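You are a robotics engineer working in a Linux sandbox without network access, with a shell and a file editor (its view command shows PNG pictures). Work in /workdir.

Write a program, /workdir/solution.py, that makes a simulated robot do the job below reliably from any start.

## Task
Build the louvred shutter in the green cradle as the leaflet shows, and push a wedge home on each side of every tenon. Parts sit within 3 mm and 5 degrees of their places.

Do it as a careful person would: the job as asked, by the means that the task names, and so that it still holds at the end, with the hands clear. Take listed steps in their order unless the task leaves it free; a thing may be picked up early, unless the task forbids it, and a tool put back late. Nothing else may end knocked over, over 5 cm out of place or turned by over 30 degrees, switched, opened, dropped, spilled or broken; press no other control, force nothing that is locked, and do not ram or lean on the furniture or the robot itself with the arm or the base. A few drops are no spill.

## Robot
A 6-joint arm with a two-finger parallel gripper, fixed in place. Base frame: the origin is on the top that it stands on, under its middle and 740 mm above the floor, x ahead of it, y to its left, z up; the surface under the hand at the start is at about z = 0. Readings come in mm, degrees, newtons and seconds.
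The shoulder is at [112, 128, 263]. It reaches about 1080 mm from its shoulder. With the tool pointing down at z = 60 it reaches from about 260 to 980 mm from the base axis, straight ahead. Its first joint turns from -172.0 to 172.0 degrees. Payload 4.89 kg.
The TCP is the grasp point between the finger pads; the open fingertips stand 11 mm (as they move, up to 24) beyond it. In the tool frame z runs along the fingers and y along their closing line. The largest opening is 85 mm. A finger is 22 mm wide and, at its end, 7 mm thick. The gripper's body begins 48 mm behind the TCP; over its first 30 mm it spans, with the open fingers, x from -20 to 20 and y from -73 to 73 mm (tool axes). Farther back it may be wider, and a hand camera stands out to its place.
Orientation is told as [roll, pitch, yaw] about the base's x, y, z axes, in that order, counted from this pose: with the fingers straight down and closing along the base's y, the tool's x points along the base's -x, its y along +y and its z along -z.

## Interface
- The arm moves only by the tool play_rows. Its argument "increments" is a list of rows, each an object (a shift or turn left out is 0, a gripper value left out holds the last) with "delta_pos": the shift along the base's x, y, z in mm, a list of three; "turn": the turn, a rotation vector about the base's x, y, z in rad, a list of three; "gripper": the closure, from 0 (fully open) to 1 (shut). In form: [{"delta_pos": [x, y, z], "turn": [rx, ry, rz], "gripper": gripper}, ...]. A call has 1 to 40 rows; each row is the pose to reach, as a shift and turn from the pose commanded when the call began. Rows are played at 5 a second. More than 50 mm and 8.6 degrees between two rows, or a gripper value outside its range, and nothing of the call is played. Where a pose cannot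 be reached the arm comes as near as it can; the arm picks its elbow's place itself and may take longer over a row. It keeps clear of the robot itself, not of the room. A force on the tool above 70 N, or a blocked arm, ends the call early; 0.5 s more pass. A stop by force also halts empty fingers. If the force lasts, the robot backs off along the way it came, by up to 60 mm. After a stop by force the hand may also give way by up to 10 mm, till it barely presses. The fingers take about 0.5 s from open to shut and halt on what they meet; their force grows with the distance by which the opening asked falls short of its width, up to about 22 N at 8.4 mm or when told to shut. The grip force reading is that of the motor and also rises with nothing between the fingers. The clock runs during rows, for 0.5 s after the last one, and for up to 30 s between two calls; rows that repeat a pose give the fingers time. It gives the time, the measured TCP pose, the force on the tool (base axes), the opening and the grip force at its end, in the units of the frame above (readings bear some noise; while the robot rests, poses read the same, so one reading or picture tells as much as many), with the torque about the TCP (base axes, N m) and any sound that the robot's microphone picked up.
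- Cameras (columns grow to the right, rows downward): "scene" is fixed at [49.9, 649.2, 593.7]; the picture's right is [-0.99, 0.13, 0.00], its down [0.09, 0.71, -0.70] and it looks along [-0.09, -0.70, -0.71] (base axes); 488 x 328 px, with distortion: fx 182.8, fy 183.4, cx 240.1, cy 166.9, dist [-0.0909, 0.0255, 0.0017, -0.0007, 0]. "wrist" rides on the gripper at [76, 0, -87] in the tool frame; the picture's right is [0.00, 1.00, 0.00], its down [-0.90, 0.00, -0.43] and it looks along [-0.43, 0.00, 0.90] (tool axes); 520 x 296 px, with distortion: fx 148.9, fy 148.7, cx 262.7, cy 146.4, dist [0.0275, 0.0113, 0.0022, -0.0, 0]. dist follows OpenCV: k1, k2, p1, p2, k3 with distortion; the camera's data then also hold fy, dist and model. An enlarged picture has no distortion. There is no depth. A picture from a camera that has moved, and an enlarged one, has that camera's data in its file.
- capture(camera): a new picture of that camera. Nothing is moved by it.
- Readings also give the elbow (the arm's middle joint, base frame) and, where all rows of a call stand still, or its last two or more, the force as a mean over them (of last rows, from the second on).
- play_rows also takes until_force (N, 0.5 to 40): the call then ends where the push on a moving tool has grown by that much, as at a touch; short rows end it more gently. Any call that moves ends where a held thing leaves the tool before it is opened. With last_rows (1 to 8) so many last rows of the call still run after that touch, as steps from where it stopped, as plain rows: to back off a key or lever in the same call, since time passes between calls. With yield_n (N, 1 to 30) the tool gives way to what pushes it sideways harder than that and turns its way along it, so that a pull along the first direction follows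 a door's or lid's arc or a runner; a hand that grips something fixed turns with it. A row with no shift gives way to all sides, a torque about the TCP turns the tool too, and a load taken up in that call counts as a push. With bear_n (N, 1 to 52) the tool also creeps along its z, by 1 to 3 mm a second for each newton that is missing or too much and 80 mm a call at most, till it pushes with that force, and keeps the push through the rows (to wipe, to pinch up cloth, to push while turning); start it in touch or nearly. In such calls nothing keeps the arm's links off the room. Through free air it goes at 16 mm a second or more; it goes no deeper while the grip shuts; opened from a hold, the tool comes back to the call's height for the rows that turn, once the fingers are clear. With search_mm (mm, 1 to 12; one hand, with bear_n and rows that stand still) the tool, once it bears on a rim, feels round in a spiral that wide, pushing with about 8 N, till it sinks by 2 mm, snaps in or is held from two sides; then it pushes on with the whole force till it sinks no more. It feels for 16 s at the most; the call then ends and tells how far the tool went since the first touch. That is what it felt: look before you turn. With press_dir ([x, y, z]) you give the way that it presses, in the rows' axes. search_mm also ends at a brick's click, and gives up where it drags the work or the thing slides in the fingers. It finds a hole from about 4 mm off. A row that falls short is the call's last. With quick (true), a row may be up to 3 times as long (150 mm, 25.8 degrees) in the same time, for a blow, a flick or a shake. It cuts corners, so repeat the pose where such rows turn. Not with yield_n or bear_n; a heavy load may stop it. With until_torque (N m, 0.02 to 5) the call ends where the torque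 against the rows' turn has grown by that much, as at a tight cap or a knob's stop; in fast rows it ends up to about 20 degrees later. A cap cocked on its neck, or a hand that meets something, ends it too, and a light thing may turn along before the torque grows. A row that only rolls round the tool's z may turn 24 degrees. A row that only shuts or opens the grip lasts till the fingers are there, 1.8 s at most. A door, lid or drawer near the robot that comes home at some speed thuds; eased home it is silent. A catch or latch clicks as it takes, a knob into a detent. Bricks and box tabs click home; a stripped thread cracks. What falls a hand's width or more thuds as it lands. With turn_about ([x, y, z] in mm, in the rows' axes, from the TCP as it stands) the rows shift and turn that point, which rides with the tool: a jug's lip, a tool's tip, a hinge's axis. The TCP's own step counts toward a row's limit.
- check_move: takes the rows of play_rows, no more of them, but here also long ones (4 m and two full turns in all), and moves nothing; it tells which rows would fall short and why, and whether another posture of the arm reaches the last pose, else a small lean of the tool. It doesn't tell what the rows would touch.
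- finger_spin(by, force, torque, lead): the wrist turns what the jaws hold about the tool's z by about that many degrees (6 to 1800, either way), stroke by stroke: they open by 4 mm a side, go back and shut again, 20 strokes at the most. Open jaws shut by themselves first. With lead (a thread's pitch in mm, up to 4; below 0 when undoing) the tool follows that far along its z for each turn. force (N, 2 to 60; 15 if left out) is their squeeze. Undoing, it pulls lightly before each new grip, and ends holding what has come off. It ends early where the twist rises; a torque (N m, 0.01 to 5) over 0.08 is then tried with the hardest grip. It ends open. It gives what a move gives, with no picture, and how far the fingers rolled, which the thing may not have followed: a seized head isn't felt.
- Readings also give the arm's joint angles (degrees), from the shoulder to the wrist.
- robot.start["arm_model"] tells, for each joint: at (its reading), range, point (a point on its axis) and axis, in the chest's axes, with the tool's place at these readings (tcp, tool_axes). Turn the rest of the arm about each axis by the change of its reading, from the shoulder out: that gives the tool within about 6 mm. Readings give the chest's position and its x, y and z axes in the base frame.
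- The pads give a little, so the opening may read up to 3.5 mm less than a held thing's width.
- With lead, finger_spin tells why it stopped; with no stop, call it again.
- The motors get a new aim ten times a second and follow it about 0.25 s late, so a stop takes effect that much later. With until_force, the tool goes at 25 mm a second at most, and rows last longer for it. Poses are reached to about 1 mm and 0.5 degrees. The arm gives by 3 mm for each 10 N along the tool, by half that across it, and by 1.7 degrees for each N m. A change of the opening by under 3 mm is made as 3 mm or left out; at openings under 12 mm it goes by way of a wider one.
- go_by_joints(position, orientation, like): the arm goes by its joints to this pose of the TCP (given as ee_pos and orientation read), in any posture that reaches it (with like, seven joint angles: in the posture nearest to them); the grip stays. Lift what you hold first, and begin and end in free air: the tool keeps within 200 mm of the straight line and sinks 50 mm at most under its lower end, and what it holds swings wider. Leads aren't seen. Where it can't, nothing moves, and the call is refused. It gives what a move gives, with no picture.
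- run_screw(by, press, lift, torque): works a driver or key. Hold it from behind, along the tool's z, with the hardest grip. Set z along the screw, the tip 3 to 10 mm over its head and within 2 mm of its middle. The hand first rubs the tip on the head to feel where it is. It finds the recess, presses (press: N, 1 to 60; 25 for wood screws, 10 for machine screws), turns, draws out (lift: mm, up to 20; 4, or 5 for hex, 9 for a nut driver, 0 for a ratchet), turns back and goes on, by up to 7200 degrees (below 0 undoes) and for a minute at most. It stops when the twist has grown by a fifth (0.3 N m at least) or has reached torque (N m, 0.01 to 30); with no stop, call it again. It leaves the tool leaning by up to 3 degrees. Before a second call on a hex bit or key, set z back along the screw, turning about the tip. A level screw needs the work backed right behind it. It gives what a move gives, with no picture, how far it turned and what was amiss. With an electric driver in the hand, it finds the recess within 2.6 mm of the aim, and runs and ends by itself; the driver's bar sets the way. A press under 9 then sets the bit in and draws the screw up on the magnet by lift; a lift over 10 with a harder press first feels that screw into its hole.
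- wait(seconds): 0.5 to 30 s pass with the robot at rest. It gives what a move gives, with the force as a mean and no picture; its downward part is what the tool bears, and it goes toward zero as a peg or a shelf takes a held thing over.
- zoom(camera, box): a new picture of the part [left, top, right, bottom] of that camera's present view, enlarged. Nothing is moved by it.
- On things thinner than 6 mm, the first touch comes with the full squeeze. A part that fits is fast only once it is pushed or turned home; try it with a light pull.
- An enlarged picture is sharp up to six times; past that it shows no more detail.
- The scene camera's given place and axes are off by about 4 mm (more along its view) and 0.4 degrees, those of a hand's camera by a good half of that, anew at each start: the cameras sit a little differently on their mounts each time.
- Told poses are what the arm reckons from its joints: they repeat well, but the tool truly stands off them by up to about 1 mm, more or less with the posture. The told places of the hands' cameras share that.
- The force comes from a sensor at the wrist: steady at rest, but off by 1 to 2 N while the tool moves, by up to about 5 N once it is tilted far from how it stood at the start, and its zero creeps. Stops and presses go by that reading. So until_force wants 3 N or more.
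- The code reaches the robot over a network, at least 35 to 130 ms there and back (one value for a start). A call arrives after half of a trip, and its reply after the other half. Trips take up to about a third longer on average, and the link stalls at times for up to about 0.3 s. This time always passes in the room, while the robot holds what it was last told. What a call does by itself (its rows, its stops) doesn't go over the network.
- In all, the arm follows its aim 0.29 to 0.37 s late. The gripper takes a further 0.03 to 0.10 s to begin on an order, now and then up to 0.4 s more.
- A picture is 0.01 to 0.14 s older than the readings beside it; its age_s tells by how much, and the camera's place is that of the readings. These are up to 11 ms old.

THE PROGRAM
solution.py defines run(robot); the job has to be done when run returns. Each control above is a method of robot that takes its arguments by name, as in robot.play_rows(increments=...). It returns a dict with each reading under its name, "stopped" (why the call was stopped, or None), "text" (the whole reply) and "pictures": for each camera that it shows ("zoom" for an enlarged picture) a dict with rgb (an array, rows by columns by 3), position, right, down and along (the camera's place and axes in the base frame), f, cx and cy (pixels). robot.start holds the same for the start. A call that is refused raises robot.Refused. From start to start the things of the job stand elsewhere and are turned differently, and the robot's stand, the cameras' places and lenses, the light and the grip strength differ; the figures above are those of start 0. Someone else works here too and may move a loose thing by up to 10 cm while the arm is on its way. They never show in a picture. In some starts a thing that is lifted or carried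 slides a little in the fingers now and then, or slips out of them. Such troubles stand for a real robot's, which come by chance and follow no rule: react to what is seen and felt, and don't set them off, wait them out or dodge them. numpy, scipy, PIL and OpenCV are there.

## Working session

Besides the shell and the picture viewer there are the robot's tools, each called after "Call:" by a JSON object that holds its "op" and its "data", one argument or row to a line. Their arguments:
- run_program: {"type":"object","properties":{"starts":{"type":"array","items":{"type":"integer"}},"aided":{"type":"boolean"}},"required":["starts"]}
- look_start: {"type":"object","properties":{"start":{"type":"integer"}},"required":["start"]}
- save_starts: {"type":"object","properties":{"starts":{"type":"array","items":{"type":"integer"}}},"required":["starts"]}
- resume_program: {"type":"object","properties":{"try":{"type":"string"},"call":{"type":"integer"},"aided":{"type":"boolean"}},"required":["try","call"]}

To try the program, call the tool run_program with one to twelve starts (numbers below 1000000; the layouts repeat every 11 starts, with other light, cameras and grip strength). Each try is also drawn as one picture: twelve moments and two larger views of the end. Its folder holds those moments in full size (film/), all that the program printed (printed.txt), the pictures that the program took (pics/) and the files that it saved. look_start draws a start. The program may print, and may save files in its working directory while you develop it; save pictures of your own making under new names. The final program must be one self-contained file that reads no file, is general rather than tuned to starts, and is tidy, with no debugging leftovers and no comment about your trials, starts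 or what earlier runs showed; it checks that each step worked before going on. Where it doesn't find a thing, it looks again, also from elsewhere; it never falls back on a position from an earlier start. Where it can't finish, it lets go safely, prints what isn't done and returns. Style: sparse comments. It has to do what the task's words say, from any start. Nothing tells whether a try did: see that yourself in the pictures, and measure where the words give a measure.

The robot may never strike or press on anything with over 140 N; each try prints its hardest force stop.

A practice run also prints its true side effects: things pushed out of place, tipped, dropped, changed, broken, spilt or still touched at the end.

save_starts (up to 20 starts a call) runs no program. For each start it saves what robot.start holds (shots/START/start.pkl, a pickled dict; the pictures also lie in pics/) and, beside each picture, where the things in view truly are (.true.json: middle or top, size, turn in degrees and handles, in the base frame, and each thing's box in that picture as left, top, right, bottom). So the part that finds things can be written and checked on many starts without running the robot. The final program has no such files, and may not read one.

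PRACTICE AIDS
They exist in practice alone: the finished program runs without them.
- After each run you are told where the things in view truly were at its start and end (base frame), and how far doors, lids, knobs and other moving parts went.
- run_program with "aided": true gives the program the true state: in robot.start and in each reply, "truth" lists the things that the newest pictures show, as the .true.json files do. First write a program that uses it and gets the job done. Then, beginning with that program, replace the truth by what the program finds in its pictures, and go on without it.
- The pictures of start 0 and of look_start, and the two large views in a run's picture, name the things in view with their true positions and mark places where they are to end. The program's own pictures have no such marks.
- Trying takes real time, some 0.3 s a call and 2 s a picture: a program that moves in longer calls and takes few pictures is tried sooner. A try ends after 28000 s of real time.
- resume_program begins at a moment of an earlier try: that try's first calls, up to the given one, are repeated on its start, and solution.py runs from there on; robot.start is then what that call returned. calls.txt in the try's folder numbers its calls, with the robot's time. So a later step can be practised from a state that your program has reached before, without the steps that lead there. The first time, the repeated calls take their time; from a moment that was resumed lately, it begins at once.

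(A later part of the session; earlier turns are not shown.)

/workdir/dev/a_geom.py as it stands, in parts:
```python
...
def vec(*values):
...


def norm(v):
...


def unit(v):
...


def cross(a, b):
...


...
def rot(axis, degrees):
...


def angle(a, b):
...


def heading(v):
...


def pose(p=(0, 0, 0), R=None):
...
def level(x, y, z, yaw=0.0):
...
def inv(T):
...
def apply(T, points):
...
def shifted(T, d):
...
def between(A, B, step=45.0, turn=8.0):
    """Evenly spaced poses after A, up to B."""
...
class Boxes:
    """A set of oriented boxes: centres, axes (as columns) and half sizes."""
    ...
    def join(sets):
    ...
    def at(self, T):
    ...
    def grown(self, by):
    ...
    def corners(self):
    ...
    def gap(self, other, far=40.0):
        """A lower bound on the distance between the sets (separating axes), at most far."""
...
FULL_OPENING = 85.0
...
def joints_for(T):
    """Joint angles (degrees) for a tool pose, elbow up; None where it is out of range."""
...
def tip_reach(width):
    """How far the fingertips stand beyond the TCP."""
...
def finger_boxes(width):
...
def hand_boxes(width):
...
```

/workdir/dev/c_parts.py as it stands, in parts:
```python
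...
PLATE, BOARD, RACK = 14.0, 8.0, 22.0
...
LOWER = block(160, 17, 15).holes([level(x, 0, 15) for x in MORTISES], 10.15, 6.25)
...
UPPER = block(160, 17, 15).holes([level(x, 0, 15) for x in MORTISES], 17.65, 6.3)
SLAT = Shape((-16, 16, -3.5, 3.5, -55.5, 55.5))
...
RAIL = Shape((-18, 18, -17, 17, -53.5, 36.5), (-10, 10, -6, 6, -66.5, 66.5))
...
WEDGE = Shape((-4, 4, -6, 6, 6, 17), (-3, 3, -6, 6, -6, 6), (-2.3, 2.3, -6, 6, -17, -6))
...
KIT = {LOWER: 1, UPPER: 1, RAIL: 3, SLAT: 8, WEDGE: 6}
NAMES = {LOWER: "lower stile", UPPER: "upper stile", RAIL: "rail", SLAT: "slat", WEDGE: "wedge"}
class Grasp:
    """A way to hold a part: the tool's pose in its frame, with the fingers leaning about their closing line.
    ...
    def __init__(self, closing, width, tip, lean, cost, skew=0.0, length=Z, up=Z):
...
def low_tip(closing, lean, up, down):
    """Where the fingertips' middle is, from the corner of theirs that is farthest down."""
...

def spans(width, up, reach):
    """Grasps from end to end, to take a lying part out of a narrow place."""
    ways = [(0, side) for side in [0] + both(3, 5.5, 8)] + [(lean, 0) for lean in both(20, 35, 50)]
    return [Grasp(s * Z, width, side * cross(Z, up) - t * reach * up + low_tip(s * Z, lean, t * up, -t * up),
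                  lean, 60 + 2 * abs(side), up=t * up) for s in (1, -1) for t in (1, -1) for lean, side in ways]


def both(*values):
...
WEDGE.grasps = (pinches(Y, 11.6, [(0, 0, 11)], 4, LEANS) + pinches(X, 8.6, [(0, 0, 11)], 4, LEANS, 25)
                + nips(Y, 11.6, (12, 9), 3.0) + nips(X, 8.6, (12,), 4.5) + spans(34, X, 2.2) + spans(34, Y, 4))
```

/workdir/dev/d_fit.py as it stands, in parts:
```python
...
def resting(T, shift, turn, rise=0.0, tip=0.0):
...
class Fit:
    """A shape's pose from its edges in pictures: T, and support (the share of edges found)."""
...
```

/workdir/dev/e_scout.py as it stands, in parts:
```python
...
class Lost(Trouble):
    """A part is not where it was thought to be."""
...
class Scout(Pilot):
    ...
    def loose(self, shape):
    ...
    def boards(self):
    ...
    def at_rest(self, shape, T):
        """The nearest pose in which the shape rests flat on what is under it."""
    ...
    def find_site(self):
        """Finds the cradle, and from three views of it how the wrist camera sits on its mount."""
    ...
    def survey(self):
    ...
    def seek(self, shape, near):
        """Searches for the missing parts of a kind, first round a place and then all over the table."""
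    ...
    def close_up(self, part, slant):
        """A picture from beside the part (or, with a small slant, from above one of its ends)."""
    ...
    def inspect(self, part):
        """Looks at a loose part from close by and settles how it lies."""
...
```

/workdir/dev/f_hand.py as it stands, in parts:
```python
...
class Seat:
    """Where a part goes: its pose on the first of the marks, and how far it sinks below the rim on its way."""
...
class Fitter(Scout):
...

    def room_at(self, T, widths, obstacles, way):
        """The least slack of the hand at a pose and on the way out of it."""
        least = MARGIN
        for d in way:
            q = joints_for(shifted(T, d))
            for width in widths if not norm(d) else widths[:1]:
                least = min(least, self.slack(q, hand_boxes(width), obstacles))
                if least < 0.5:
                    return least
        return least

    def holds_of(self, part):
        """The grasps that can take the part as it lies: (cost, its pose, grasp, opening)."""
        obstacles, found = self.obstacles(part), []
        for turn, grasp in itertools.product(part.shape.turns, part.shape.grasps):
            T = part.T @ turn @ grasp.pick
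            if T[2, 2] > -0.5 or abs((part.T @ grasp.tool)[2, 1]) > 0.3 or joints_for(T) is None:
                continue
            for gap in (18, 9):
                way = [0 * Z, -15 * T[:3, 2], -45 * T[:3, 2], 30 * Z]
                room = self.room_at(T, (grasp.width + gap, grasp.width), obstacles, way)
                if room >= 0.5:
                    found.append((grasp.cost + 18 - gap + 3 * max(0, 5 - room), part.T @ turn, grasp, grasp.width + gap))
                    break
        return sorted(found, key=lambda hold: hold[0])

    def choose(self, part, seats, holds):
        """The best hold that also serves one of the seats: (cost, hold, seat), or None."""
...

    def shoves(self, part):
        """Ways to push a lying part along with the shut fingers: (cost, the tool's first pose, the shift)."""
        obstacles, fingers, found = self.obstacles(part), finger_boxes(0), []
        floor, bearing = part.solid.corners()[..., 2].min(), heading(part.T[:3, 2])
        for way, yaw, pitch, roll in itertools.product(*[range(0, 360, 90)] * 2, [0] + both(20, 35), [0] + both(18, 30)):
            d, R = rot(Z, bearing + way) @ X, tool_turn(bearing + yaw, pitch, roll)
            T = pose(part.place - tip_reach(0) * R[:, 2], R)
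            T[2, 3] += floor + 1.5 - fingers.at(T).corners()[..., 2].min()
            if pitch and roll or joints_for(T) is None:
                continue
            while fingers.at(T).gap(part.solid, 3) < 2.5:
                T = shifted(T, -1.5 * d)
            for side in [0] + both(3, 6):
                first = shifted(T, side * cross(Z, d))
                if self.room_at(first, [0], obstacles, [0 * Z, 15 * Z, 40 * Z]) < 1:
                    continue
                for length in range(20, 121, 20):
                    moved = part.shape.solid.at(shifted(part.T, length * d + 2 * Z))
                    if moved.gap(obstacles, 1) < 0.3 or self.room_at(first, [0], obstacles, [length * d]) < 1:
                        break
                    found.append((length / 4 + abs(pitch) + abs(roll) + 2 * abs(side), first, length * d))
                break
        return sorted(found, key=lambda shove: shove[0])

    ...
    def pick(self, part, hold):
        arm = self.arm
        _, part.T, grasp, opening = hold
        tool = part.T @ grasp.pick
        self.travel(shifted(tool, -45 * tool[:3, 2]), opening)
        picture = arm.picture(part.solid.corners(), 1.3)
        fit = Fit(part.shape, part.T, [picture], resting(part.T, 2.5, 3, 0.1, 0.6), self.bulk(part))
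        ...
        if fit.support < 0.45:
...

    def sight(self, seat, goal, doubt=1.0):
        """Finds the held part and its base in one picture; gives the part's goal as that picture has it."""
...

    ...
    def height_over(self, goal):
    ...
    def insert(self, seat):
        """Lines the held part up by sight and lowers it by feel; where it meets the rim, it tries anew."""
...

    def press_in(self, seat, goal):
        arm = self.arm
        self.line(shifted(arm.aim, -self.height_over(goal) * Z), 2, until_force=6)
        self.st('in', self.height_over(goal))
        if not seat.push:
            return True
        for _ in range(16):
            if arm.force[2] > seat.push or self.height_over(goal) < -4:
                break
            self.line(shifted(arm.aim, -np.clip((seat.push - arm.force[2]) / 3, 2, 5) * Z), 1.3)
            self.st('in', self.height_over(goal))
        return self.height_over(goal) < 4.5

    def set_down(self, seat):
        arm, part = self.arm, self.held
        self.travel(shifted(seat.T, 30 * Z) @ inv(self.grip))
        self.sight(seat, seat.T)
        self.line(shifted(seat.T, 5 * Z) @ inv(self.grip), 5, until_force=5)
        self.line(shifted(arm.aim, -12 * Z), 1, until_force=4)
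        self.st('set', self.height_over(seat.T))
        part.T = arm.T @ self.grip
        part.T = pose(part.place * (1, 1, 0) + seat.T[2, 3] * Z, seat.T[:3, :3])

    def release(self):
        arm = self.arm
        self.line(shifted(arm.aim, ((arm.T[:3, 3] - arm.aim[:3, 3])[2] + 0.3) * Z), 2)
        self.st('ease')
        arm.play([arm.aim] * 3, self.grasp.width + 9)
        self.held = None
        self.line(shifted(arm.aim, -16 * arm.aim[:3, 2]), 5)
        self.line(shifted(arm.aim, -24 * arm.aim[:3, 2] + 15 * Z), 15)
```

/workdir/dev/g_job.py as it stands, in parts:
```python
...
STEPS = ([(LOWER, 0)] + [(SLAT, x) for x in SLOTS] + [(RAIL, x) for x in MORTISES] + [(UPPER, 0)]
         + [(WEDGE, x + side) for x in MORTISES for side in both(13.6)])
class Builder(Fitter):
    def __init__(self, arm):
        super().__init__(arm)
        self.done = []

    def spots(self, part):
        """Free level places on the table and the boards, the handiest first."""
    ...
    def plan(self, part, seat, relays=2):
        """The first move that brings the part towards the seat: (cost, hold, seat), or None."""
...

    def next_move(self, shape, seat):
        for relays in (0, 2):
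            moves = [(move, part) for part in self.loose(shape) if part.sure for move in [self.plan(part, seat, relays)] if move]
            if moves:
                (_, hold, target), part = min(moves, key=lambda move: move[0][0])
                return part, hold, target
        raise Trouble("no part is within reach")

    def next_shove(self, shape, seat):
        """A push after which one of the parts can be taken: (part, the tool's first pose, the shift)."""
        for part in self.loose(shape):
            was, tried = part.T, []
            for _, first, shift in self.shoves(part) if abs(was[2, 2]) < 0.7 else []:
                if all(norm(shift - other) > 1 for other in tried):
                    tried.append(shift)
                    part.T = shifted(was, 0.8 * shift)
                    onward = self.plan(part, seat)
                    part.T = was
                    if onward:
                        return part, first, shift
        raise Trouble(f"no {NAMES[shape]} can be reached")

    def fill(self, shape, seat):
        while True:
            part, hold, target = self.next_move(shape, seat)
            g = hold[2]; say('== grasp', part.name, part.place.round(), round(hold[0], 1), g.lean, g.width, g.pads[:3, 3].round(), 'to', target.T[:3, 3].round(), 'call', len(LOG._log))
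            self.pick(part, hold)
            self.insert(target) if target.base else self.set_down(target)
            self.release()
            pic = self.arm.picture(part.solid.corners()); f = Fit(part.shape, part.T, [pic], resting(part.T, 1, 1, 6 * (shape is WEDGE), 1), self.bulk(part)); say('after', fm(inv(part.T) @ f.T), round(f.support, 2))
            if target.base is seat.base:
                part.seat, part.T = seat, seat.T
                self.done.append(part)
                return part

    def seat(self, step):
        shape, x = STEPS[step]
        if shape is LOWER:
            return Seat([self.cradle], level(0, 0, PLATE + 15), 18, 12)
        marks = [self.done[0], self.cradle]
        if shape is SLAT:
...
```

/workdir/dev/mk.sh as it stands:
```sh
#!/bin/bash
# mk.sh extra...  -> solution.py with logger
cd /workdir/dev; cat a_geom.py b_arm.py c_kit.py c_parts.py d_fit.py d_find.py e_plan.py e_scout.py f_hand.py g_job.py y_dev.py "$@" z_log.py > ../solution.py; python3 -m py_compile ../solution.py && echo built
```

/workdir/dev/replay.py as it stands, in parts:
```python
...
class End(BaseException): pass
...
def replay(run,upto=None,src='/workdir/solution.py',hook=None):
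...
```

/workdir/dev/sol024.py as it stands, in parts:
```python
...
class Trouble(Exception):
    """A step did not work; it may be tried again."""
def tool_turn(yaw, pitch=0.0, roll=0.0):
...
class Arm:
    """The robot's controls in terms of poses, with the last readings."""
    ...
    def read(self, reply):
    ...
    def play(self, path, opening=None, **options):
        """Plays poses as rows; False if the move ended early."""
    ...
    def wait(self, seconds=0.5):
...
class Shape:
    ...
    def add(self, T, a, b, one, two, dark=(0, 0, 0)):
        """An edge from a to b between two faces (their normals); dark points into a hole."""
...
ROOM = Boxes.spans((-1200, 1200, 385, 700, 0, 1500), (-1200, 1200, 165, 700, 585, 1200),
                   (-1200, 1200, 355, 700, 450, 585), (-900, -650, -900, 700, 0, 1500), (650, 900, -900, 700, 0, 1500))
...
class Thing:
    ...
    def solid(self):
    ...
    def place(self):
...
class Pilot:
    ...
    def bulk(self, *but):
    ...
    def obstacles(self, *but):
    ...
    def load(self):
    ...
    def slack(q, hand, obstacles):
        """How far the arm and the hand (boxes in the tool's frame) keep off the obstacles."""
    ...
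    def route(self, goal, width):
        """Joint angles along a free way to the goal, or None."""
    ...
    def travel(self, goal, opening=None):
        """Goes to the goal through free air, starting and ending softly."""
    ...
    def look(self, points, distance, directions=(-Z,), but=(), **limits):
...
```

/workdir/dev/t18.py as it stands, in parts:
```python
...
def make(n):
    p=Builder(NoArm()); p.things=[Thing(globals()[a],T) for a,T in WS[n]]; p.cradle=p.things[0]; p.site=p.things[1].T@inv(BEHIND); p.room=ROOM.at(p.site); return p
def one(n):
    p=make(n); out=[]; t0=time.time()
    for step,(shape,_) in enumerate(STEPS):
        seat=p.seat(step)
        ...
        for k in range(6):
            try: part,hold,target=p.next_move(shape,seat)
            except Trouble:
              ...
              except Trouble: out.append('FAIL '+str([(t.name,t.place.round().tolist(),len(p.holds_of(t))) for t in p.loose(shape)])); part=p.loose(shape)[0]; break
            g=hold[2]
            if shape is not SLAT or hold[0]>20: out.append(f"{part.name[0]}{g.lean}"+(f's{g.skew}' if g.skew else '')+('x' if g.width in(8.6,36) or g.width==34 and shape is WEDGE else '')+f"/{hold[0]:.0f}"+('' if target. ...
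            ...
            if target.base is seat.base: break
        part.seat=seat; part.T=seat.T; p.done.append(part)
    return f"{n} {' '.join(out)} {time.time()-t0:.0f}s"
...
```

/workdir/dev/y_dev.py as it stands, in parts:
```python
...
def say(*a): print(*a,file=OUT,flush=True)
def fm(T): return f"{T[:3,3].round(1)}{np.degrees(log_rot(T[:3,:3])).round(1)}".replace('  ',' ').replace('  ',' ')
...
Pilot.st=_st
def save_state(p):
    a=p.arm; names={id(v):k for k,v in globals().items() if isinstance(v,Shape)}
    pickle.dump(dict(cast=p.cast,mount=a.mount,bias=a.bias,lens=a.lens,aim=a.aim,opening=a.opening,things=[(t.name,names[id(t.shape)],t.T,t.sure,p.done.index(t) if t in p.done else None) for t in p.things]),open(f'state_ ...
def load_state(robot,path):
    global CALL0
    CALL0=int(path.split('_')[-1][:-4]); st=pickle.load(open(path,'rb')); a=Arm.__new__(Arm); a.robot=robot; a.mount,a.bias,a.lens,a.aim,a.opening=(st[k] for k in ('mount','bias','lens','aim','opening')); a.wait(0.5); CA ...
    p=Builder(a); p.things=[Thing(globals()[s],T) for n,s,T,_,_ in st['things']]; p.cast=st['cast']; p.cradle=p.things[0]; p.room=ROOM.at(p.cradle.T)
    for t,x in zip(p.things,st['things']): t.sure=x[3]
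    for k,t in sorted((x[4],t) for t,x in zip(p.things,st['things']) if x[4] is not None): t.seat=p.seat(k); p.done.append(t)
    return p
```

View /workdir/pics/m.png

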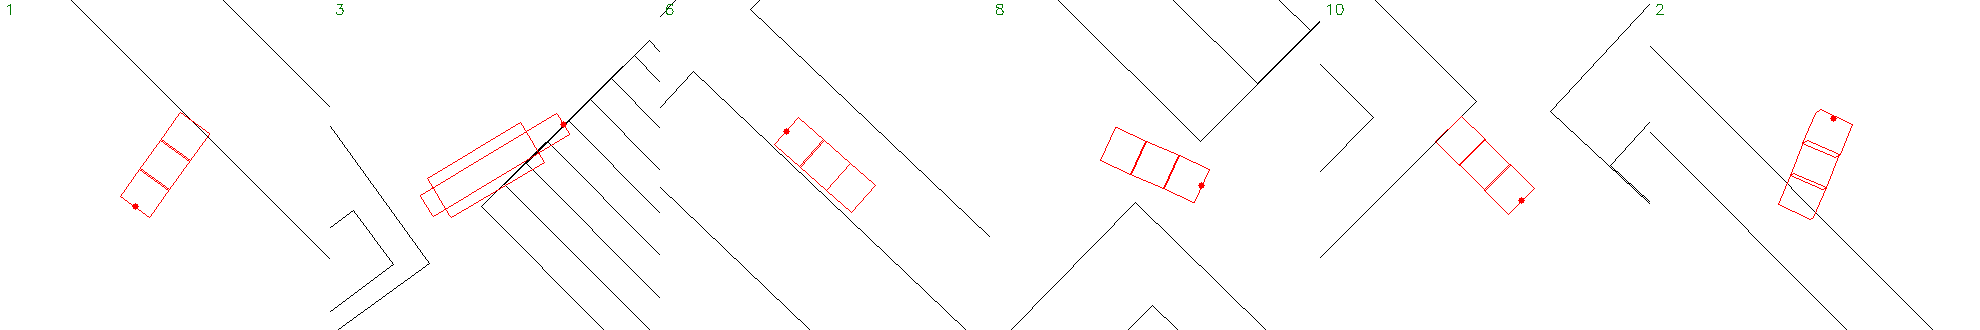

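```bash
cd /workdir/dev && cat > t42.py <<'E'
from t18 import *
import collections
for n,xy in ((1,(241,-182)),(6,(264,-88)),(8,(567,93)),(10,(580,-158))):
    p=make(n); part=min(p.things[4:],key=lambda t:norm(t.place[:2]-xy)); p.things=p.things[:4]+[part]
    part.T=p.at_rest(WEDGE,part.T)
    t0=time.time(); S=p.shoves(part); H=p.holds_of(part)
    print(n,part.place.round(1),'holds',[(round(h[0]),h[2].lean,h[2].width) for h in H[:5]],len(S),round(time.time()-t0,1), 'gap',part.shape.solid.at(shifted(part.T,2*Z)).gap(p.obstacles(part)))
    print('  ',sorted({tuple(s[2].round()[:2].tolist()) for s in S}))
    ob=p.obstacles(part)
    for g in WEDGE.grasps:
        T=part.T@g.pick
        if T[2,2]>-.5 or abs((part.T@g.tool)[2,1])>.3 or joints_for(T) is None: continue
        r=[round(p.room_at(T,(g.width+9,g.width),ob,[d]),1) for d in (0*Z,-15*T[:3,2],-45*T[:3,2],30*Z)]
        if r[0]>0: print('    ',g.lean,g.width,r,joints_for(T).round())
E
OMP_NUM_THREADS=1 python3 t42.py
```

```text
1 [ 241.2 -182.     3.4] holds [] 30 0.4 gap -1.050955549742497
   [(-65.0, 47.0), (-49.0, 35.0), (-32.0, 23.0), (-16.0, 12.0)]
     130 11.6 [1.3, 12.2, -inf, -inf] [-38.  47. 158. 207. 134. -93.]
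     130 11.6 [1.1, 11.8, -inf, -inf] [-37.  46. 157. 206. 134. -92.]
6 [263.9 -87.5  11.4] holds [] 0 0.2 gap 0.9637117820840224
   []
8 [566.5  93.4   3.4] holds [] 116 0.7 gap 1.8392215342723262
   [(-110.0, 49.0), (-91.0, 41.0), (-73.0, 33.0), (-55.0, 24.0), (-37.0, 16.0), (-18.0, 8.0), (18.0, -8.0), (37.0, -16.0), (55.0, -24.0), (73.0, -33.0), (91.0, -41.0), (110.0, -49.0)]
     20 34 [0.2, 10.4, 22.0, 13.5] [-14.  33. 131. 172.  71. 101.]
     0 34 [0.2, 11.0, 22.0, 18.1] [ -4.  33. 124. 161.  91. -70.]
     0 34 [0.2, 13.6, 22.0, 20.7] [ -4.  33. 125. 161.  91. -70.]
     0 34 [0.2, 9.7, 22.0, 15.5] [ -4.  33. 124. 161.  91. -70.]
     0 34 [0.2, 15.2, 22.0, 22.0] [ -5.  32. 125. 161.  91. -71.]
     0 34 [0.2, 8.5, 20.5, 13.3] [ -3.  33. 124. 161.  91. -69.]
     0 34 [0.2, 15.2, 22.0, 22.0] [ -5.  32. 125. 162.  91. -71.]
     0 34 [0.2, 7.4, 18.3, 11.1] [ -3.  33. 124. 161.  91. -69.]
     -20 34 [0.2, 10.4, 22.0, 13.5] [-14.  33. 131. 172.  71. -79.]
10 [ 579.5 -158.5    3.4] holds [] 16 0.6 gap -0.14445765787920095
   [(14.0, 14.0)]
```

```bash
cd /workdir/dev && cp f_hand.py f_hand.old && cp g_job.py g_job.old && python3 - <<'E'
import re
s=open('f_hand.py').read()
a=s.index('    def shoves(self, part):'); b=s.index('    def sight(self, seat')
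new='''    def drags(self, part):
        """Ways to draw a lying part along under the shut fingertips: (cost, the tool's first pose, the shift)."""
        obstacles, tips = self.obstacles(part), finger_boxes(0).corners().reshape(-1, 3)
        top = vec(*part.place[:2], part.solid.corners()[..., 2].max() - 1.5)
        bearing = heading(min(self.boards(), key=lambda board: norm(board.place - top)).T[:3, 0])
        presses, found = [], []
        for yaw, pitch, roll in itertools.product(range(0, 360, 45), *[[0] + both(15, 28, 40)] * 2):
            R = tool_turn(bearing + yaw, pitch, roll)
            low = tips @ R.T
            low = low[low[:, 2] < low[:, 2].min() + 0.1].mean(0)
            for side in [0] + both(3, 6) if not pitch * roll else []:
                T = pose(top - low + side * unit(R[:, 0] * (1, 1, 0)), R)
                if self.room_at(T, [0], obstacles, [0 * Z, 25 * Z]) >= 1:
                    presses.append((abs(pitch) + abs(roll) + 2 * abs(side), T))
                    break
        presses.sort(key=lambda press: press[0])
        for way in range(0, 360, 15):
            d, able = rot(Z, bearing + way) @ X, presses
            for length in range(15, 151, 15):
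                moved = part.shape.solid.at(shifted(part.T, length * d + 2 * Z))
                if moved.gap(obstacles, 1) < 0.3 or self.floor(part.place + length * d) != self.floor(part.place):
                    break
                while able and self.room_at(able[0][1], [0], obstacles, [length * d, length * d / 2]) < 1:
                    able = able[1:]
                if able and length % 30 == 0:
                    found.append((able[0][0] + length / 3 - 2 * moved.gap(self.bulk(part), 15), able[0][1], length * d))
        return sorted(found, key=lambda drag: drag[0])

    def line(self, goal, step, opening=None, **options):
        return self.arm.play(between(self.arm.aim, goal, step, 3), opening, **options)

    def rise(self, by, step, **options):
        return self.line(shifted(self.arm.aim, by * Z), step, **options)

    def touch(self, depth):
        """Feels downward; True if something was met."""
        self.rise(-depth, 1.5, until_force=4)
        return bool(self.arm.stopped)

    def bear(self, force, depth):
        """Pushes downward until the force is reached, giving way by the depth at most."""
        arm, start = self.arm, self.arm.T[:3, 3]
        for _ in range(16):
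            if arm.force[2] > force or start[2] - arm.T[2, 3] > depth:
                break
            drift = np.clip(start - arm.T[:3, 3], -1, 1) * (1, 1, 0) * (not self.held)
            self.line(shifted(arm.aim, drift - np.clip((force - arm.force[2]) / 3, 2, 5) * Z), 1.3)
            self.st('bear', start[2] - arm.T[2, 3])

    def drag(self, part, first, shift):
        arm = self.arm
        self.travel(shifted(first, 25 * Z), 0)
        self.check_place(part)
        self.line(shifted(first, 6 * Z), 6, until_force=5)
        part.sure = False
        if self.touch(10):
            count = int(np.ceil(norm(shift) / 12))
            for k in range(count + 1):
                self.line(shifted(arm.aim, shift / count * (k > 0) + np.clip((arm.force[2] - 7) / 4, -1.5, 1.5) * Z), 3)
                self.st('drag')
                if norm(arm.force[:2]) > 14:
                    break
            part.T = shifted(part.T, (arm.T - first)[:3, 3] * (1, 1, 0))
        self.rise(25, 8)

    def check_place(self, part):
        """Makes sure, from where the hand is, that the part still lies as it did."""
        picture = self.arm.picture(part.solid.corners(), 1.3)
        fit = Fit(part.shape, part.T, [picture], resting(part.T, 2.5, 3, 0.1, 0.6), self.bulk(part))
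        say('pre', part.name, fm(inv(part.T) @ fit.T), round(fit.support, 2), fit.count)
        if fit.count > 10 and fit.support < 0.42:
            raise Lost(part, "is not where it was")
        part.T = fit.T

    def check_hold(self):
        if abs(self.arm.width + 1 - self.grasp.width) > 4.5 or self.arm.squeeze < 8:
            part, self.held = self.held, None
            part.T = self.arm.T @ self.grip
            raise Lost(part, "is not in the fingers")

    def reach_down(self, part, grasp, opening):
        """Brings the open fingers round the part; gives the tool's pose that belongs to the grasp."""
        arm, tool = self.arm, part.T @ grasp.pick
        lowest = [finger_boxes(width).at(tool).corners()[..., 2].min() for width in (opening, grasp.width)]
        floor = self.floor(part.place)
        low = lowest[1] - floor < 3
        goal = shifted(tool, 2.5 * Z * low)
        self.line(shifted(goal, -38 * tool[:3, 2]), 10)
        if not self.line(goal, 4, until_force=7):
            left = (goal[:3, 3] - arm.T[:3, 3]) @ tool[:3, 2]
            self.line(shifted(arm.T, Z if left < 2.5 else -45 * tool[:3, 2]), 10)
            if left >= 2.5:
                raise Lost(part, "is not where the fingers went")
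        if low and self.touch(5.5 + lowest[0] - floor):
            # A thin part is taken with the fingertips just off the surface, whose height is felt.
            tool = shifted(tool, (arm.T[2, 3] - tool[2, 3] + lowest[0] - floor) * Z)
            self.st('floor', tool[2, 3] - goal[2, 3] + 2.5)
            self.rise(lowest[0] - lowest[1] + 1.0, 2)
        return tool

    def pick(self, part, hold):
        arm = self.arm
        _, part.T, grasp, opening = hold
        tool = part.T @ grasp.pick
        self.failed.append(grasp)
        self.travel(shifted(tool, -self.run_up(tool, opening) * tool[:3, 2]), opening)
        self.failed.pop()
        self.check_place(part)
        self.failed.append(grasp)
        tool = self.reach_down(part, grasp, opening)
        self.st('down')
        arm.play([arm.aim] * 4, 0)
        self.st('shut')
        self.held, self.grasp = part, grasp
        off = inv(tool) @ arm.T
        self.grip = inv(grasp.tool @ pose(off[:3, 3] * (1, 0, 1)))
        self.check_hold()
        self.failed.pop()
        self.rise(20, 4, until_force=14)
        self.st('lift')
        self.check_hold()
        self.rise(25, 12)
        self.check_hold()

'''
new=new.replace("-self.run_up(tool, opening) * tool[:3, 2]","-45 * tool[:3, 2]")
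s=s[:a]+new+s[b:]
a=s.index('    def press_in(self'); 
s=s[:a]+'''    def press_in(self, seat, goal):
        self.rise(-self.height_over(goal), 2, until_force=6)
        self.st('in', self.height_over(goal))
        if seat.push:
            self.bear(seat.push, self.height_over(goal) + 4)
        self.check_hold()
        return not seat.push or self.height_over(goal) < 4.5

    def set_down(self, seat):
        arm, part = self.arm, self.held
        self.travel(shifted(seat.T, 30 * Z) @ inv(self.grip))
        self.sight(seat, seat.T)
        self.line(shifted(seat.T, 6 * Z) @ inv(self.grip), 5, until_force=5)
        self.touch(16)
        self.st('set', self.height_over(seat.T))
        part.T, part.sure = seat.T, False

    def release(self):
        arm = self.arm
        self.rise(arm.T[2, 3] - arm.aim[2, 3] + 0.3, 2)
        self.st('ease')
        arm.play([arm.aim] * 3, self.grasp.width + 9)
        self.held = None
        self.line(shifted(arm.aim, -16 * arm.aim[:3, 2]), 5)
        self.line(shifted(arm.aim, -24 * arm.aim[:3, 2] + 15 * Z), 15)

    def press(self, top, force):
        """Presses on a point with the shut fingertips; gives how far above the point they are stopped."""
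        arm, obstacles, options = self.arm, self.obstacles(), []
        for yaw, pitch in itertools.product(range(0, 360, 90), [0] + both(8, 16)):
            R = tool_turn(heading(self.cradle.T[:3, 0]) + yaw, pitch)
            T = pose(top - tip_reach(0) * R[:, 2] + 11 * abs(R[2, 0]) * Z, R)
            if self.room_at(T, [0], obstacles, [12 * Z, 35 * Z]) > 4:
                options.append((abs(pitch) + 4 * (yaw % 180 == 0) + abs(joints_for(shifted(T, 12 * Z))[5] - arm.q[5]) / 60, T))
        if not options:
            raise Trouble("no room to press")
        T = min(options, key=lambda option: option[0])[1]
        self.travel(shifted(T, 22 * Z), 0)
        if not self.touch(30):
            self.rise(30, 10)
            return -np.inf
        self.st('touch', arm.T[2, 3] - T[2, 3])
        self.bear(force, 15)
        pressed = arm.force[2] > force - 2
        self.line(shifted(arm.T, 4 * Z), 4)
        self.touch(9)
        height = arm.T[2, 3] - T[2, 3]
        self.st('retouch', height)
        self.rise(22, 10)
        return height if pressed else -np.inf


'''
s=s.replace('''    def room_at(self''','''    def __init__(self, arm):
        super().__init__(arm)
        self.grasp, self.failed = None, []

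    def room_at(self''',1)
s=s.replace('''                    found.append((grasp.cost + 18 - gap + 3 * max(0, 5 - room), part.T @ turn, grasp, grasp.width + gap))
''','''                    cost = grasp.cost + 18 - gap + 3 * max(0, 5 - room) + 20 * self.failed.count(grasp)
                    found.append((cost, part.T @ turn, grasp, grasp.width + gap))
''')
open('f_hand.py','w').write(s)

s=open('c_parts.py').read()
s=s.replace('''    return [Grasp(s * Z, width, side * cross(Z, up) - t * reach * up + low_tip(s * Z, lean, t * up, -t * up),
                  lean, 60 + 2 * abs(side), up=t * up) for s in (1, -1) for t in (1, -1) for lean, side in ways]''','''    return [Grasp(s * length, width, side * cross(length, up) - reach * up + low_tip(s * length, lean, up, -up),
                  lean, 60 + 2 * abs(side), up=up) for s in (1, -1) for lean, side in ways]''')
s=s.replace('''def spans(width, up, reach):
    """Grasps from end to end, to take a lying part out of a narrow place."""
''','''def spans(width, rest):
    """Grasps from end to end, to take a lying part out of a narrow place."""
    up, reach = rest[2, :3], rest[2, 3] - 1.3
    length = unit(Z - up * up[2])
''')
s=s.replace(" + spans(34, X, 2.2) + spans(34, Y, 4))",")\nfor _rest in WEDGE.rests[1:]:\n    WEDGE.grasps += spans(34, _rest)")
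open('c_parts.py','w').write(s)

s=open('g_job.py').read()
a=s.index('    def next_move(self')
s=s[:a]+'''    def next_move(self, shape, seat):
        """The handiest part and what to do with it: (part, hold, seat), or None."""
        for relays in (0, 2):
            moves = [(move, part) for part in self.loose(shape) for move in [self.plan(part, seat, relays)] if move]
            if moves:
                (_, hold, target), part = min(moves, key=lambda move: move[0][0])
                return part, hold, target
        return None

    def next_drag(self, shape, seat):
        """A drag after which one of the parts can be taken: (part, the tool's first pose, the shift)."""
        for part in self.loose(shape):
            was = part.T
            for _, first, shift in self.drags(part) if abs(was[2, 2]) < 0.7 else []:
                part.T = shifted(was, 0.85 * shift)
                onward = self.plan(part, seat)
                part.T = was
                if onward:
                    return part, first, shift
        raise Trouble(f"no {NAMES[shape]} can be reached")

    def place(self, seat):
        self.insert(seat) if seat.base else self.set_down(seat)
        self.release()

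    def put_away(self):
        """Sets the held part down somewhere safe."""
        part = self.held
        self.check_hold()
        part.T = self.arm.T @ self.grip
        for rests in (self.rests(part, upright=True), self.rests(part, upright=False)):
            move = self.choose(part, rests, [(0, part.T, self.grasp, 0)])
            if move:
                try:
                    return self.place(move[2])
                except Lost:
                    raise
                except Trouble:
                    self.check_hold()
        self.touch(self.arm.T[2, 3])
        part.T = self.arm.T @ self.grip
        self.release()
        raise Lost(part, "had to be let go")

    def retrieve(self, part):
        """Forgets a part and searches for it, keeping above the stretch where it may be."""
        arm, reach = self.arm, 110 + part.shape.size
        self.things.remove(part)
        arm.play([arm.aim] * 3, min(FULL_OPENING, arm.width + 10) if not arm.opening else None)
        self.unseen = Boxes.spans((-reach, reach, -reach, reach, 0, BOARD + 2 * min(part.shape.size, 67)))
        self.unseen = self.unseen.at(level(*part.place[:2], 0))
        try:
            self.seek(part.shape, part.place)
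        finally:
            self.unseen = Boxes()

    def confirm(self, part):
        """Makes sure by sight that a part stays in its seat."""
        points, others = part.solid.grown(4).corners(), self.bulk(part)
        twists = resting(part.T, 1, 0.5 + 40 / part.shape.size, 3 * (part.shape is WEDGE), 40 / part.shape.size)
        for again in (False, True):
            picture = self.close_up(part, 0.9) if again else self.arm.picture(points)
            fit = Fit(part.shape, part.T, [picture], twists, others)
            say('after', fm(inv(part.T) @ fit.T), round(fit.support, 2), fit.count)
            if fit.support > (0.3 if again else 0.45):
                return
        raise Lost(part, "did not stay in its place")

    def advance(self, shape, seat):
        """Moves one part nearer to the seat; gives the part once it is in there."""
        if not self.loose(shape):
            self.seek(shape, self.cradle.place)
        for part in self.loose(shape):
            if not part.sure:
                self.inspect(part)
        move = self.next_move(shape, seat)
        if not move:
            part, first, shift = self.next_drag(shape, seat)
            say('== drag', part.place.round(), shift.round(), round(angle(first[:3, 2], -Z)), 'call', len(LOG._log))
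            return self.drag(part, first, shift)
        part, hold, target = move
        say('== grasp', part.name, part.place.round(), round(hold[0], 1), hold[2].lean, hold[2].skew, hold[2].width, hold[2].pads[:3, 3].round(), 'to', target.T[:3, 3].round(), 'call', len(LOG._log))
        self.pick(part, hold)
        self.place(target)
        if target.base:
            part.T = shifted(part.T, -7 * Z * (shape is WEDGE))
            self.confirm(part)
        return part if target.base is seat.base else None

    def fill(self, shape, seat):
        """Puts a part into the seat, getting over what goes wrong on the way."""
        troubles = []
        for _ in range(14):
            try:
                if self.held:
                    self.put_away()
                part = self.advance(shape, seat)
                if part:
                    part.seat = seat
                    return part
            except Trouble as trouble:
                say('!!', repr(trouble), 'call', len(LOG._log), self.arm.stopped)
                troubles.append(trouble)
                if len(troubles) > 6:
                    raise
                if isinstance(trouble, Lost):
                    self.retrieve(trouble.part)
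        raise Trouble(f"the {NAMES[shape]} could not be brought to its place")

    def seat(self, step):
        shape, x = STEPS[step]
        if shape is LOWER:
            return Seat([self.cradle], level(0, 0, PLATE + 15), 18, 12)
        marks = [self.done[0], self.cradle]
        if shape is SLAT:
            return Seat(marks, level(x, 0, 56.5, 45), 14, 8, self.cradle.T[:3, :3] @ vec(14, -14, 0))
        if shape is RAIL:
            return Seat(marks, level(x, 0, 68.5), 13, 12, (0, 0, 80))
        if shape is UPPER:
            return Seat(marks, level(0, 0, 120), 30, 25)
        return Seat([self.done[STEPS.index((UPPER, 0))]], level(x, 0, 21), 11)

    def settle(self, stile):
        """Measures where a stile has come to lie, and presses it down; True if it is all the way down."""
        picture = self.look(stile.solid.corners(), 200, but=[stile])
        fit = Fit(stile.shape, stile.T, [picture], resting(stile.T, 1, 0.3), self.bulk(stile))
        say('stile', fm(inv(self.cradle.T) @ fit.T), round(fit.support, 2))
        if fit.support > 0.45:
            stile.T = fit.T
        return all(abs(self.press(apply(stile.T, (x, 0, 15)), 20)) < 2.5 for x in both(69 if stile.shape is UPPER else 120))

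    def drive(self, wedge):
        """Pushes a wedge home; True if it then stands no higher than a tight wedge does."""
        return abs(self.press(apply(wedge.seat.T, (0, 0, 9)), 50)) < 4

    def build(self):
        self.find_site()
        self.survey()
        self.assemble()

    def assemble(self):
        for _ in range(4):
            for step, (shape, _) in enumerate(STEPS):
                while step not in self.done:
                    save_state(self)
                    self.done[step] = part = self.fill(shape, self.seat(step))
                    if shape in (LOWER, UPPER) and not self.settle(part):
                        say('!! not settled')
            for step, wedge in list(self.done.items()):
                if wedge.shape is WEDGE and step not in self.driven:
                    save_state(self)
                    if self.drive(wedge):
                        self.driven.add(step)
                    else:
                        say('!! not driven')
            return

    def withdraw(self):
        """Lets go of what is held and lifts the hand clear."""
        try:
            if self.held:
                self.put_away()
        except Trouble:
            pass
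        for rise in (90, 50):
            goal = shifted(self.arm.aim, rise * Z)
            if self.route(goal, self.arm.width) is not None:
                self.travel(goal)
                break

    def undone(self):
        left = [NAMES[shape] for step, (shape, _) in enumerate(STEPS) if step not in self.done]
        notes = [f"{left.count(name)} x {name} not fitted" for name in dict.fromkeys(left)]
        return notes + [f"{KIT[WEDGE] - len(self.driven)} x wedge not pushed home"] * (len(self.driven) < KIT[WEDGE])


def run(robot):
    builder = Builder(Arm(robot))
    try:
        builder.build()
    except (Trouble, robot.Refused) as trouble:
        print("Stopped:", trouble)
    try:
        builder.withdraw()
    except (Trouble, robot.Refused) as trouble:
        print("The hand could not withdraw:", trouble)
    print("Not done: " + "; ".join(builder.undone()) if builder.undone() else "The shutter is built and wedged.")
'''
s=s.replace("self.done = []","self.done, self.driven = {}, set()")
open('g_job.py','w').write(s)

s=open('y_dev.py').read()
a=s.index('def save_state')
s=s[:a]+'''def save_state(p):
    a=p.arm; names={id(v):k for k,v in globals().items() if isinstance(v,Shape) and k.isupper()}; steps={id(t):k for k,t in p.done.items()}
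    pickle.dump(dict(site=p.site,driven=p.driven,cast=p.cast,mount=a.mount,bias=a.bias,lens=a.lens,aim=a.aim,opening=a.opening,things=[(t.name,names[id(t.shape)],t.T,t.sure,steps.get(id(t))) for t in p.things]),open(f'state_{len(LOG._log)-1+globals().get("CALL0",0)}.pkl','wb'))
    say('-- state',len(LOG._log)-1+globals().get("CALL0",0),'done',len(p.done))
def load_state(robot,path):
    global CALL0
    CALL0=int(path.split('_')[-1][:-4]); st=pickle.load(open(path,'rb')); a=Arm.__new__(Arm); a.robot=robot; a.mount,a.bias,a.lens,a.aim,a.opening=(st[k] for k in ('mount','bias','lens','aim','opening')); a.wait(0.5)
    p=Builder(a); p.things=[Thing(globals()[s],T) for n,s,T,_,_ in st['things']]; p.cast=st['cast']; p.cradle=p.things[0]; p.site=st['site']; p.room=ROOM.at(p.site); p.driven=st['driven']
    for t,x in zip(p.things,st['things']): t.sure=x[3]
    for k,t in sorted((x[4],t) for t,x in zip(p.things,st['things']) if x[4] is not None): t.seat=p.seat(k); p.done[k]=t
    return p
'''
open('y_dev.py','w').write(s)
s=open('t18.py').read()
a=s.index("            try: part,hold"); b=s.index("            g=hold[2]")
s=s[:a]+'''            move=p.next_move(shape,seat)
            if not move:
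              try: part,first,sh=p.next_drag(shape,seat); part.T=shifted(part.T,sh*.9); out.append(f'DRAG{sh.round()}{angle(first[:3,2],-Z):.0f}'); continue
              except Trouble: out.append('FAIL '+str([(t.name,t.place.round().tolist(),len(p.holds_of(t))) for t in p.loose(shape)])); part=p.loose(shape)[0]; break
            part,hold,target=move
'''+s[b:]
s=s.replace("p.done.append(part)","p.done[step]=part").replace("p.room=ROOM.at(p.site); return p","p.room=ROOM.at(p.site)\n    for t in p.loose(WEDGE):\n        if abs(t.T[2,2])<.12: t.T=p.at_rest(WEDGE,t.T)\n    return p")
open('t18.py','w').write(s)
E
time OMP_NUM_THREADS=1 python3 t18.py 1 6 8 10
```

```text
1 l0/1 r0/0 r12/6 r-102/55>R r-38/24 u12/6 w38x/27 w0/4 w0/0 w0/0 w0/0 DRAG[-21. -21.   0.]15 w-20x/81>R w-38/38 16s
6 l0/0 r0/0 r12/6 r0/0 u12/6 w-25/12 w0/0 w0/0 w0/0 w0/0 DRAG[ 65. -62.   0.]28 w0x/83>R w-38/38 11s
8 l-12/15 r-38/19 r-38/19 r-90x/45>R r-38x/29>R r0/0 u0/0 w12/6 w12/6 w0/0 w0/0 w72/55>R w45/42 w0x/71>R w-38/38>rack w0/0 26s
10 l0/0 r0/0 r12/6 r0/0 u0/0 w-12/6 w12/6 w0/0 w0/0 w0/0 DRAG[  0. -30.   0.]0 w0x/71>R w-45/42>rack w-38/19 22s
real	0m38.448s
user	1m14.458s
sys	0m0.070s
```

```bash
cd /workdir/dev && ./mk.sh && (python3 -m pyflakes ../solution.py 2>&1 | head)
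```

```text
built
python3.13: No module named pyflakes
```

Call:
{"op": "run_program", "data": {
  "starts": [22,25],
  "aided": true
}}

```text
start 22: the program ran to its end; ended at 72 s after 41 calls; force stops 0; side effects: none; picture: runs/025_start22/film.png
truly, at the start (base frame, mm): lower stile middle [55.0, 393.0, 23.0], turned 45.0 degrees; upper stile middle [23.0, 533.0, 22.0], turned 52.0 degrees; tenoned rail middle [44.0, 250.0, 76.0], turned -45.0 degrees; tenoned rail middle [121.0, 329.0, 76.0], turned -45.0 degrees; tenoned rail middle [238.0, 490.0, 67.0], turned -174.0 degrees; oak slat middle [407.0, -85.0, 64.0], turned -48.0 degrees; oak slat middle [453.0, -135.0, 64.0], turned -48.0 degrees; oak slat middle [466.0, -31.0, 64.0], turned -48.0 degrees; oak slat middle [512.0, -81.0, 64.0], turned -48.0 degrees; oak slat middle [526.0, 23.0, 64.0], turned -48.0 degrees; oak slat middle [571.0, -27.0, 64.0], turned -48.0 degrees; oak slat middle [585.0, 77.0, 64.0], turned -48.0 degrees; oak slat middle [631.0, 26.0, 64.0], turned -48.0 degrees; small walnut wedge middle [345.0, -240.0, 17.0], turned -24.0 degrees; small walnut wedge middle [538.0, -217.0, 25.0], turned -63.0 degrees; small walnut wedge middle [629.0, 79.0, 25.0], turned 155.0 degrees
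truly, at the end (base frame, mm): lower stile middle [55.0, 393.0, 23.0], turned 45.0 degrees; upper stile middle [23.0, 533.0, 22.0], turned 52.0 degrees; tenoned rail middle [44.0, 250.0, 76.0], turned -45.0 degrees; tenoned rail middle [121.0, 329.0, 76.0], turned -45.0 degrees; tenoned rail middle [238.0, 490.0, 67.0], turned -174.0 degrees; oak slat middle [407.0, -85.0, 64.0], turned -48.0 degrees; oak slat middle [453.0, -135.0, 64.0], turned -48.0 degrees; oak slat middle [466.0, -31.0, 64.0], turned -48.0 degrees; oak slat middle [512.0, -81.0, 64.0], turned -48.0 degrees; oak slat middle [526.0, 23.0, 64.0], turned -48.0 degrees; oak slat middle [571.0, -27.0, 64.0], turned -48.0 degrees; oak slat middle [585.0, 77.0, 64.0], turned -48.0 degrees; oak slat middle [631.0, 26.0, 64.0], turned -48.0 degrees; small walnut wedge middle [345.0, -240.0, 17.0], turned -24.0 degrees; small walnut wedge middle [538.0, -217.0, 25.0], turned -63.0 degrees; small walnut wedge middle [629.0, 79.0, 25.0], turned 155.0 degrees
Stopped: no free way
Not done: 1 x lower stile not fitted; 8 x slat not fitted; 3 x rail not fitted; 1 x upper stile not fitted; 6 x wedge not fitted; 6 x wedge not pushed home

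start 25: the program ran to its end; ended at 71 s after 42 calls; force stops 0; side effects: none; picture: runs/025_start25/film.png
truly, at the start (base frame, mm): lower stile middle [69.0, 393.0, 23.0], turned 36.0 degrees; upper stile middle [26.0, 453.0, 23.0], turned 36.0 degrees; tenoned rail middle [35.0, 254.0, 76.0], turned -54.0 degrees; tenoned rail middle [124.0, 319.0, 76.0], turned -54.0 degrees; tenoned rail middle [337.0, 461.0, 19.0], turned 121.0 degrees; oak slat middle [435.0, -124.0, 64.0], turned -45.0 degrees; oak slat middle [483.0, -172.0, 64.0], turned -45.0 degrees; oak slat middle [491.0, -67.0, 64.0], turned -45.0 degrees; oak slat middle [540.0, -115.0, 64.0], turned -45.0 degrees; oak slat middle [548.0, -11.0, 64.0], turned -45.0 degrees; oak slat middle [596.0, -59.0, 64.0], turned -45.0 degrees; oak slat middle [605.0, 46.0, 64.0], turned -45.0 degrees; oak slat middle [653.0, -2.0, 64.0], turned -45.0 degrees; small walnut wedge middle [408.0, -305.0, 17.0], turned -132.0 degrees; small walnut wedge middle [568.0, -224.0, 25.0], turned -37.0 degrees; small walnut wedge middle [658.0, -71.0, 25.0], turned 134.0 degrees
truly, at the end (base frame, mm): lower stile middle [69.0, 393.0, 23.0], turned 36.0 degrees; upper stile middle [26.0, 453.0, 23.0], turned 36.0 degrees; tenoned rail middle [35.0, 254.0, 76.0], turned -54.0 degrees; tenoned rail middle [124.0, 319.0, 76.0], turned -54.0 degrees; tenoned rail middle [337.0, 461.0, 19.0], turned 121.0 degrees; oak slat middle [435.0, -124.0, 64.0], turned -45.0 degrees; oak slat middle [483.0, -172.0, 64.0], turned -45.0 degrees; oak slat middle [491.0, -67.0, 64.0], turned -45.0 degrees; oak slat middle [540.0, -115.0, 64.0], turned -45.0 degrees; oak slat middle [548.0, -11.0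, 64.0], turned -45.0 degrees; oak slat middle [596.0, -59.0, 64.0], turned -45.0 degrees; oak slat middle [605.0, 46.0, 64.0], turned -45.0 degrees; oak slat middle [653.0, -2.0, 64.0], turned -45.0 degrees; small walnut wedge middle [568.0, -224.0, 25.0], turned -37.0 degrees; small walnut wedge middle [658.0, -71.0, 25.0], turned 134.0 degrees; small walnut wedge middle [613.0, 109.0, 17.0], turned 36.0 degrees
Stopped: no free way
Not done: 1 x lower stile not fitted; 8 x slat not fitted; 3 x rail not fitted; 1 x upper stile not fitted; 6 x wedge not fitted; 6 x wedge not pushed home
```

```bash
cd /workdir/runs && cat 025_start22/notes.txt | cut -c1-150; tail -3 025_start22/calls.txt | cut -c1-200; tail -4 025_start25/notes.txt; cat ../dev/replay.py ../dev/rp.py
```

```text
cradle [311.4 184.7 0. ][ 0. 0. -45.] 0.7577451105018074 [ 3.1 1.9 -1.9][-0.1 0.2 0. ]
leaflet 1 0.85 [ 0.7 184.2 0. ][ 0. 0. -0.1]
board 0.88 [np.float64(0.77), np.float64(0.43), np.float64(0.31), np.float64(0.3)] [543.7 -55.5 0. ][ 0. 0. -47.7]
  racked [0.72 0.75 0.68 0.64 0.7  0.75 0.71 0.72]
board 0.77 [np.float64(0.57), np.float64(0.2)] [ 64.3 385.4 0. ][ 0. 0. -44.6]
  racked [ 0.44  0.41 -0.83]
hunt lower stile 0.82 [ 26.7 536.1 21.9][ -5.5 7.9 -128.4]
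  stile 2 upper stile 0.79
hunt lower stile 0.78 [ 58.6 395.1 15.9][ 0.1 -0.1 -135.8]
  stile 2 lower stile 0.81
hunt rail 0.54 [234.5 493. 71.8][ -3.5 1.4 -79.6]
hunt wedge 0.89 [ 538.3 -216.5 25.5][ 2.1 2.4 120.2]
hunt wedge 0.89 [ 568.1 -169.4 25.4][ -0.1 -0.9 -176.9]
hunt wedge 0.84 [657. 1.1 25.6][ 4.8 -0.1 -42.3]
hunt wedge 0.87 [707.9 7.4 24.5][ -0. -6.5 109.9]
hunt wedge 0.81 [ 345.3 -239.1 21.1][ 5.5 -1.1 139.6]
hunt wedge 0.73 [630.4 81.5 26.2][ -2.7 -8.9 149.2]
-- state 36 done 0
inspect lower stile 0.83 ['0.82+0.84', '0.82+0.84'] [ 55.8 393.8 22.9][ 0. -0. -134.6] tilt 0.0
== grasp lower stile [ 56. 394.  23.] 0.0 0 0 34 [0. 0. 0.] to [311. 185.  29.] call 41
!! Trouble('no free way') call 41 None
== grasp lower stile [ 56. 394.  23.] 0.0 0 0 34 [0. 0. 0.] to [311. 185.  29.] call 41
!! Trouble('no free way') call 41 None
== grasp lower stile [ 56. 394.  23.] 3.0 0 0 34 [14.  0.  0.] to [311. 185.  29.] call 41
!! Trouble('no free way') call 41 None
== grasp lower stile [ 56. 394.  23.] 3.0 0 0 34 [14.  0.  0.] to [311. 185.  29.] call 41
!! Trouble('no free way') call 41 None
== grasp lower stile [ 56. 394.  23.] 6.0 0 0 34 [-14.   0.   0.] to [311. 185.  29.] call 41
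!! Trouble('no free way') call 41 None
== grasp lower stile [ 56. 394.  23.] 6.0 0 0 34 [-14.   0.   0.] to [311. 185.  29.] call 41
!! Trouble('no free way') call 41 None
== grasp lower stile [ 56. 394.  23.] 6.3 12 0 34 [1. 0. 0.] to [311. 185.  29.] call 41
!! Trouble('no free way') call 41 None
39 66.7 s play_rows
40 66.8 s zoom
41 71.9 s play_rows
== grasp lower stile [ 70. 392.  23.] 6.0 0 0 34 [-14.   0.   0.] to [346. 148.  29.] call 42
!! Trouble('no free way') call 42 None
== grasp lower stile [ 70. 392.  23.] 6.5 12 0 34 [1. 0. 0.] to [346. 148.  29.] call 42
!! Trouble('no free way') call 42 None
# offline replay of a logged run: R=replay(run); raises End when the log is used up
import sys,os,pickle,glob,traceback,numpy as np
from PIL import Image
class End(BaseException): pass
class Replay:
    class Refused(Exception): pass
    def __init__(s,run,upto=None):
        s.L=pickle.load(open(f'/workdir/runs/{run}/log.pkl','rb')); s.start=s.L[0][2]; s.k=0; s.upto=upto; s.off=0
        s.files=sorted([f for f in glob.glob(f'/workdir/runs/{run}/pics/*.png') if not os.path.basename(f).startswith('000')],key=lambda f:int(os.path.basename(f).split('_')[0]))
    @property
    def _log(s): return range(s.k+1)
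    def __getattr__(s,name):
        def call(**kw):
            s.k+=1
            if s.k>=len(s.L) or (s.upto and s.k>s.upto): raise End(f'end at {s.k} asking {name}')
            n,k,r=s.L[s.k]
            if n!=name: raise End(f'diverged at {s.k}: {name} for {n}')
            if isinstance(r,str): raise s.Refused(r)
            for c in r.get('pictures',{}):
                s.file=s.files.pop(0); r['pictures'][c]['rgb']=np.array(Image.open(s.file).convert('RGB'))
            return r
        return call
def replay(run,upto=None,src='/workdir/solution.py',hook=None):
    os.makedirs('/tmp/rp',exist_ok=True); os.chdir('/tmp/rp')
    g={}; exec(compile(open(src).read(),src,'exec'),g); r=Replay(run,upto); g['REPLAY']=g['LOG']=r
    if hook: hook(g)
    frames={}
    try: g['_run'](r)
    except BaseException as e:
        print('stopped:',type(e).__name__,e); tb=e.__traceback__
        while tb: frames[tb.tb_frame.f_code.co_name]=tb.tb_frame.f_locals; tb=tb.tb_next
        if not isinstance(e,End): traceback.print_exc(limit=-3)
    os.chdir('/workdir/dev')
    return g,frames
# replay and record all Fits: FITS = list of (shape name, Fit, pics, others, T0)
from replay import *
from lib import show,tile,rect,cv2
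FITS=[]
def hook(g):
    F=g['Fit']; init=F.__init__
    def new(s,shape,T,pictures,twists,others=None,*a,**k):
        others=others if others is not None else g['Boxes']()
        init(s,shape,T,pictures,twists,others,*a,**k)
        s.name=[n for n,v in g.items() if v is shape][:1]; s.shape=shape; s.pics=pictures; s.others=others; s.T0=T; s.call=g['REPLAY'].k; s.twists=twists; FITS.append(s)
    F.__init__=new
def go(run,upto=None):
    g,F=replay(run,upto,hook=hook); return g,F
def draw(f,s=2,more=()):
    return show(f.pics[0],[(x.shape,x.T,c,x.others) for x,c in zip((f,*more),((0,255,0),(255,0,255),(0,255,255)))],s,text=f"{f.call} {f.name} {f.support:.2f}")
```

```bash
cd /workdir/dev && cat > t43.py <<'E'
from replay import *
def hook(g):
    def travel(s,goal,opening=None,old=g['Pilot'].travel):
        try: return old(s,goal,opening)
        except g['Trouble']: raise End('trouble')
    g['Pilot'].travel=travel
g,F=replay('025_start22',hook=hook); globals().update({k:v for k,v in g.items() if k not in('g','F')})
L=F['travel']; p=L['self'] if 'self' in L else L['s']; goal=L['goal']; a=p.arm
print(fm(a.aim),joints_for(a.aim),a.q,fm(goal),joints_for(goal),a.width,L['opening'])
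for T in (a.aim,goal):
    q=joints_for(T); print(p.slack(q,hand_boxes(85),p.obstacles()),p.slack(q,hand_boxes(52),p.obstacles()),[ (t.name,round(hand_boxes(85).at(T).gap(t.solid))) for t in p.things if hand_boxes(85).at(T).gap(t.solid)<30])
E
OMP_NUM_THREADS=1 python3 t43.py
```

```text
stopped: End trouble
[ 24. 463.5 183.3][ 39.5 147.5 -9.9] [ 90.05  16.42 112.8  114.31 113.98 123.23] [ 90.2  16.4 112.8 114.2 114.2 123.3] [ 55.8 393.8 83.3][166.1 69.4 0. ] [  70.73   13.15  140.55  153.7    90.   -154.65] 85.2 52
22.0 22.0 []
0.5182927713102004 8.524687531725696 [('rail', 1)]
```

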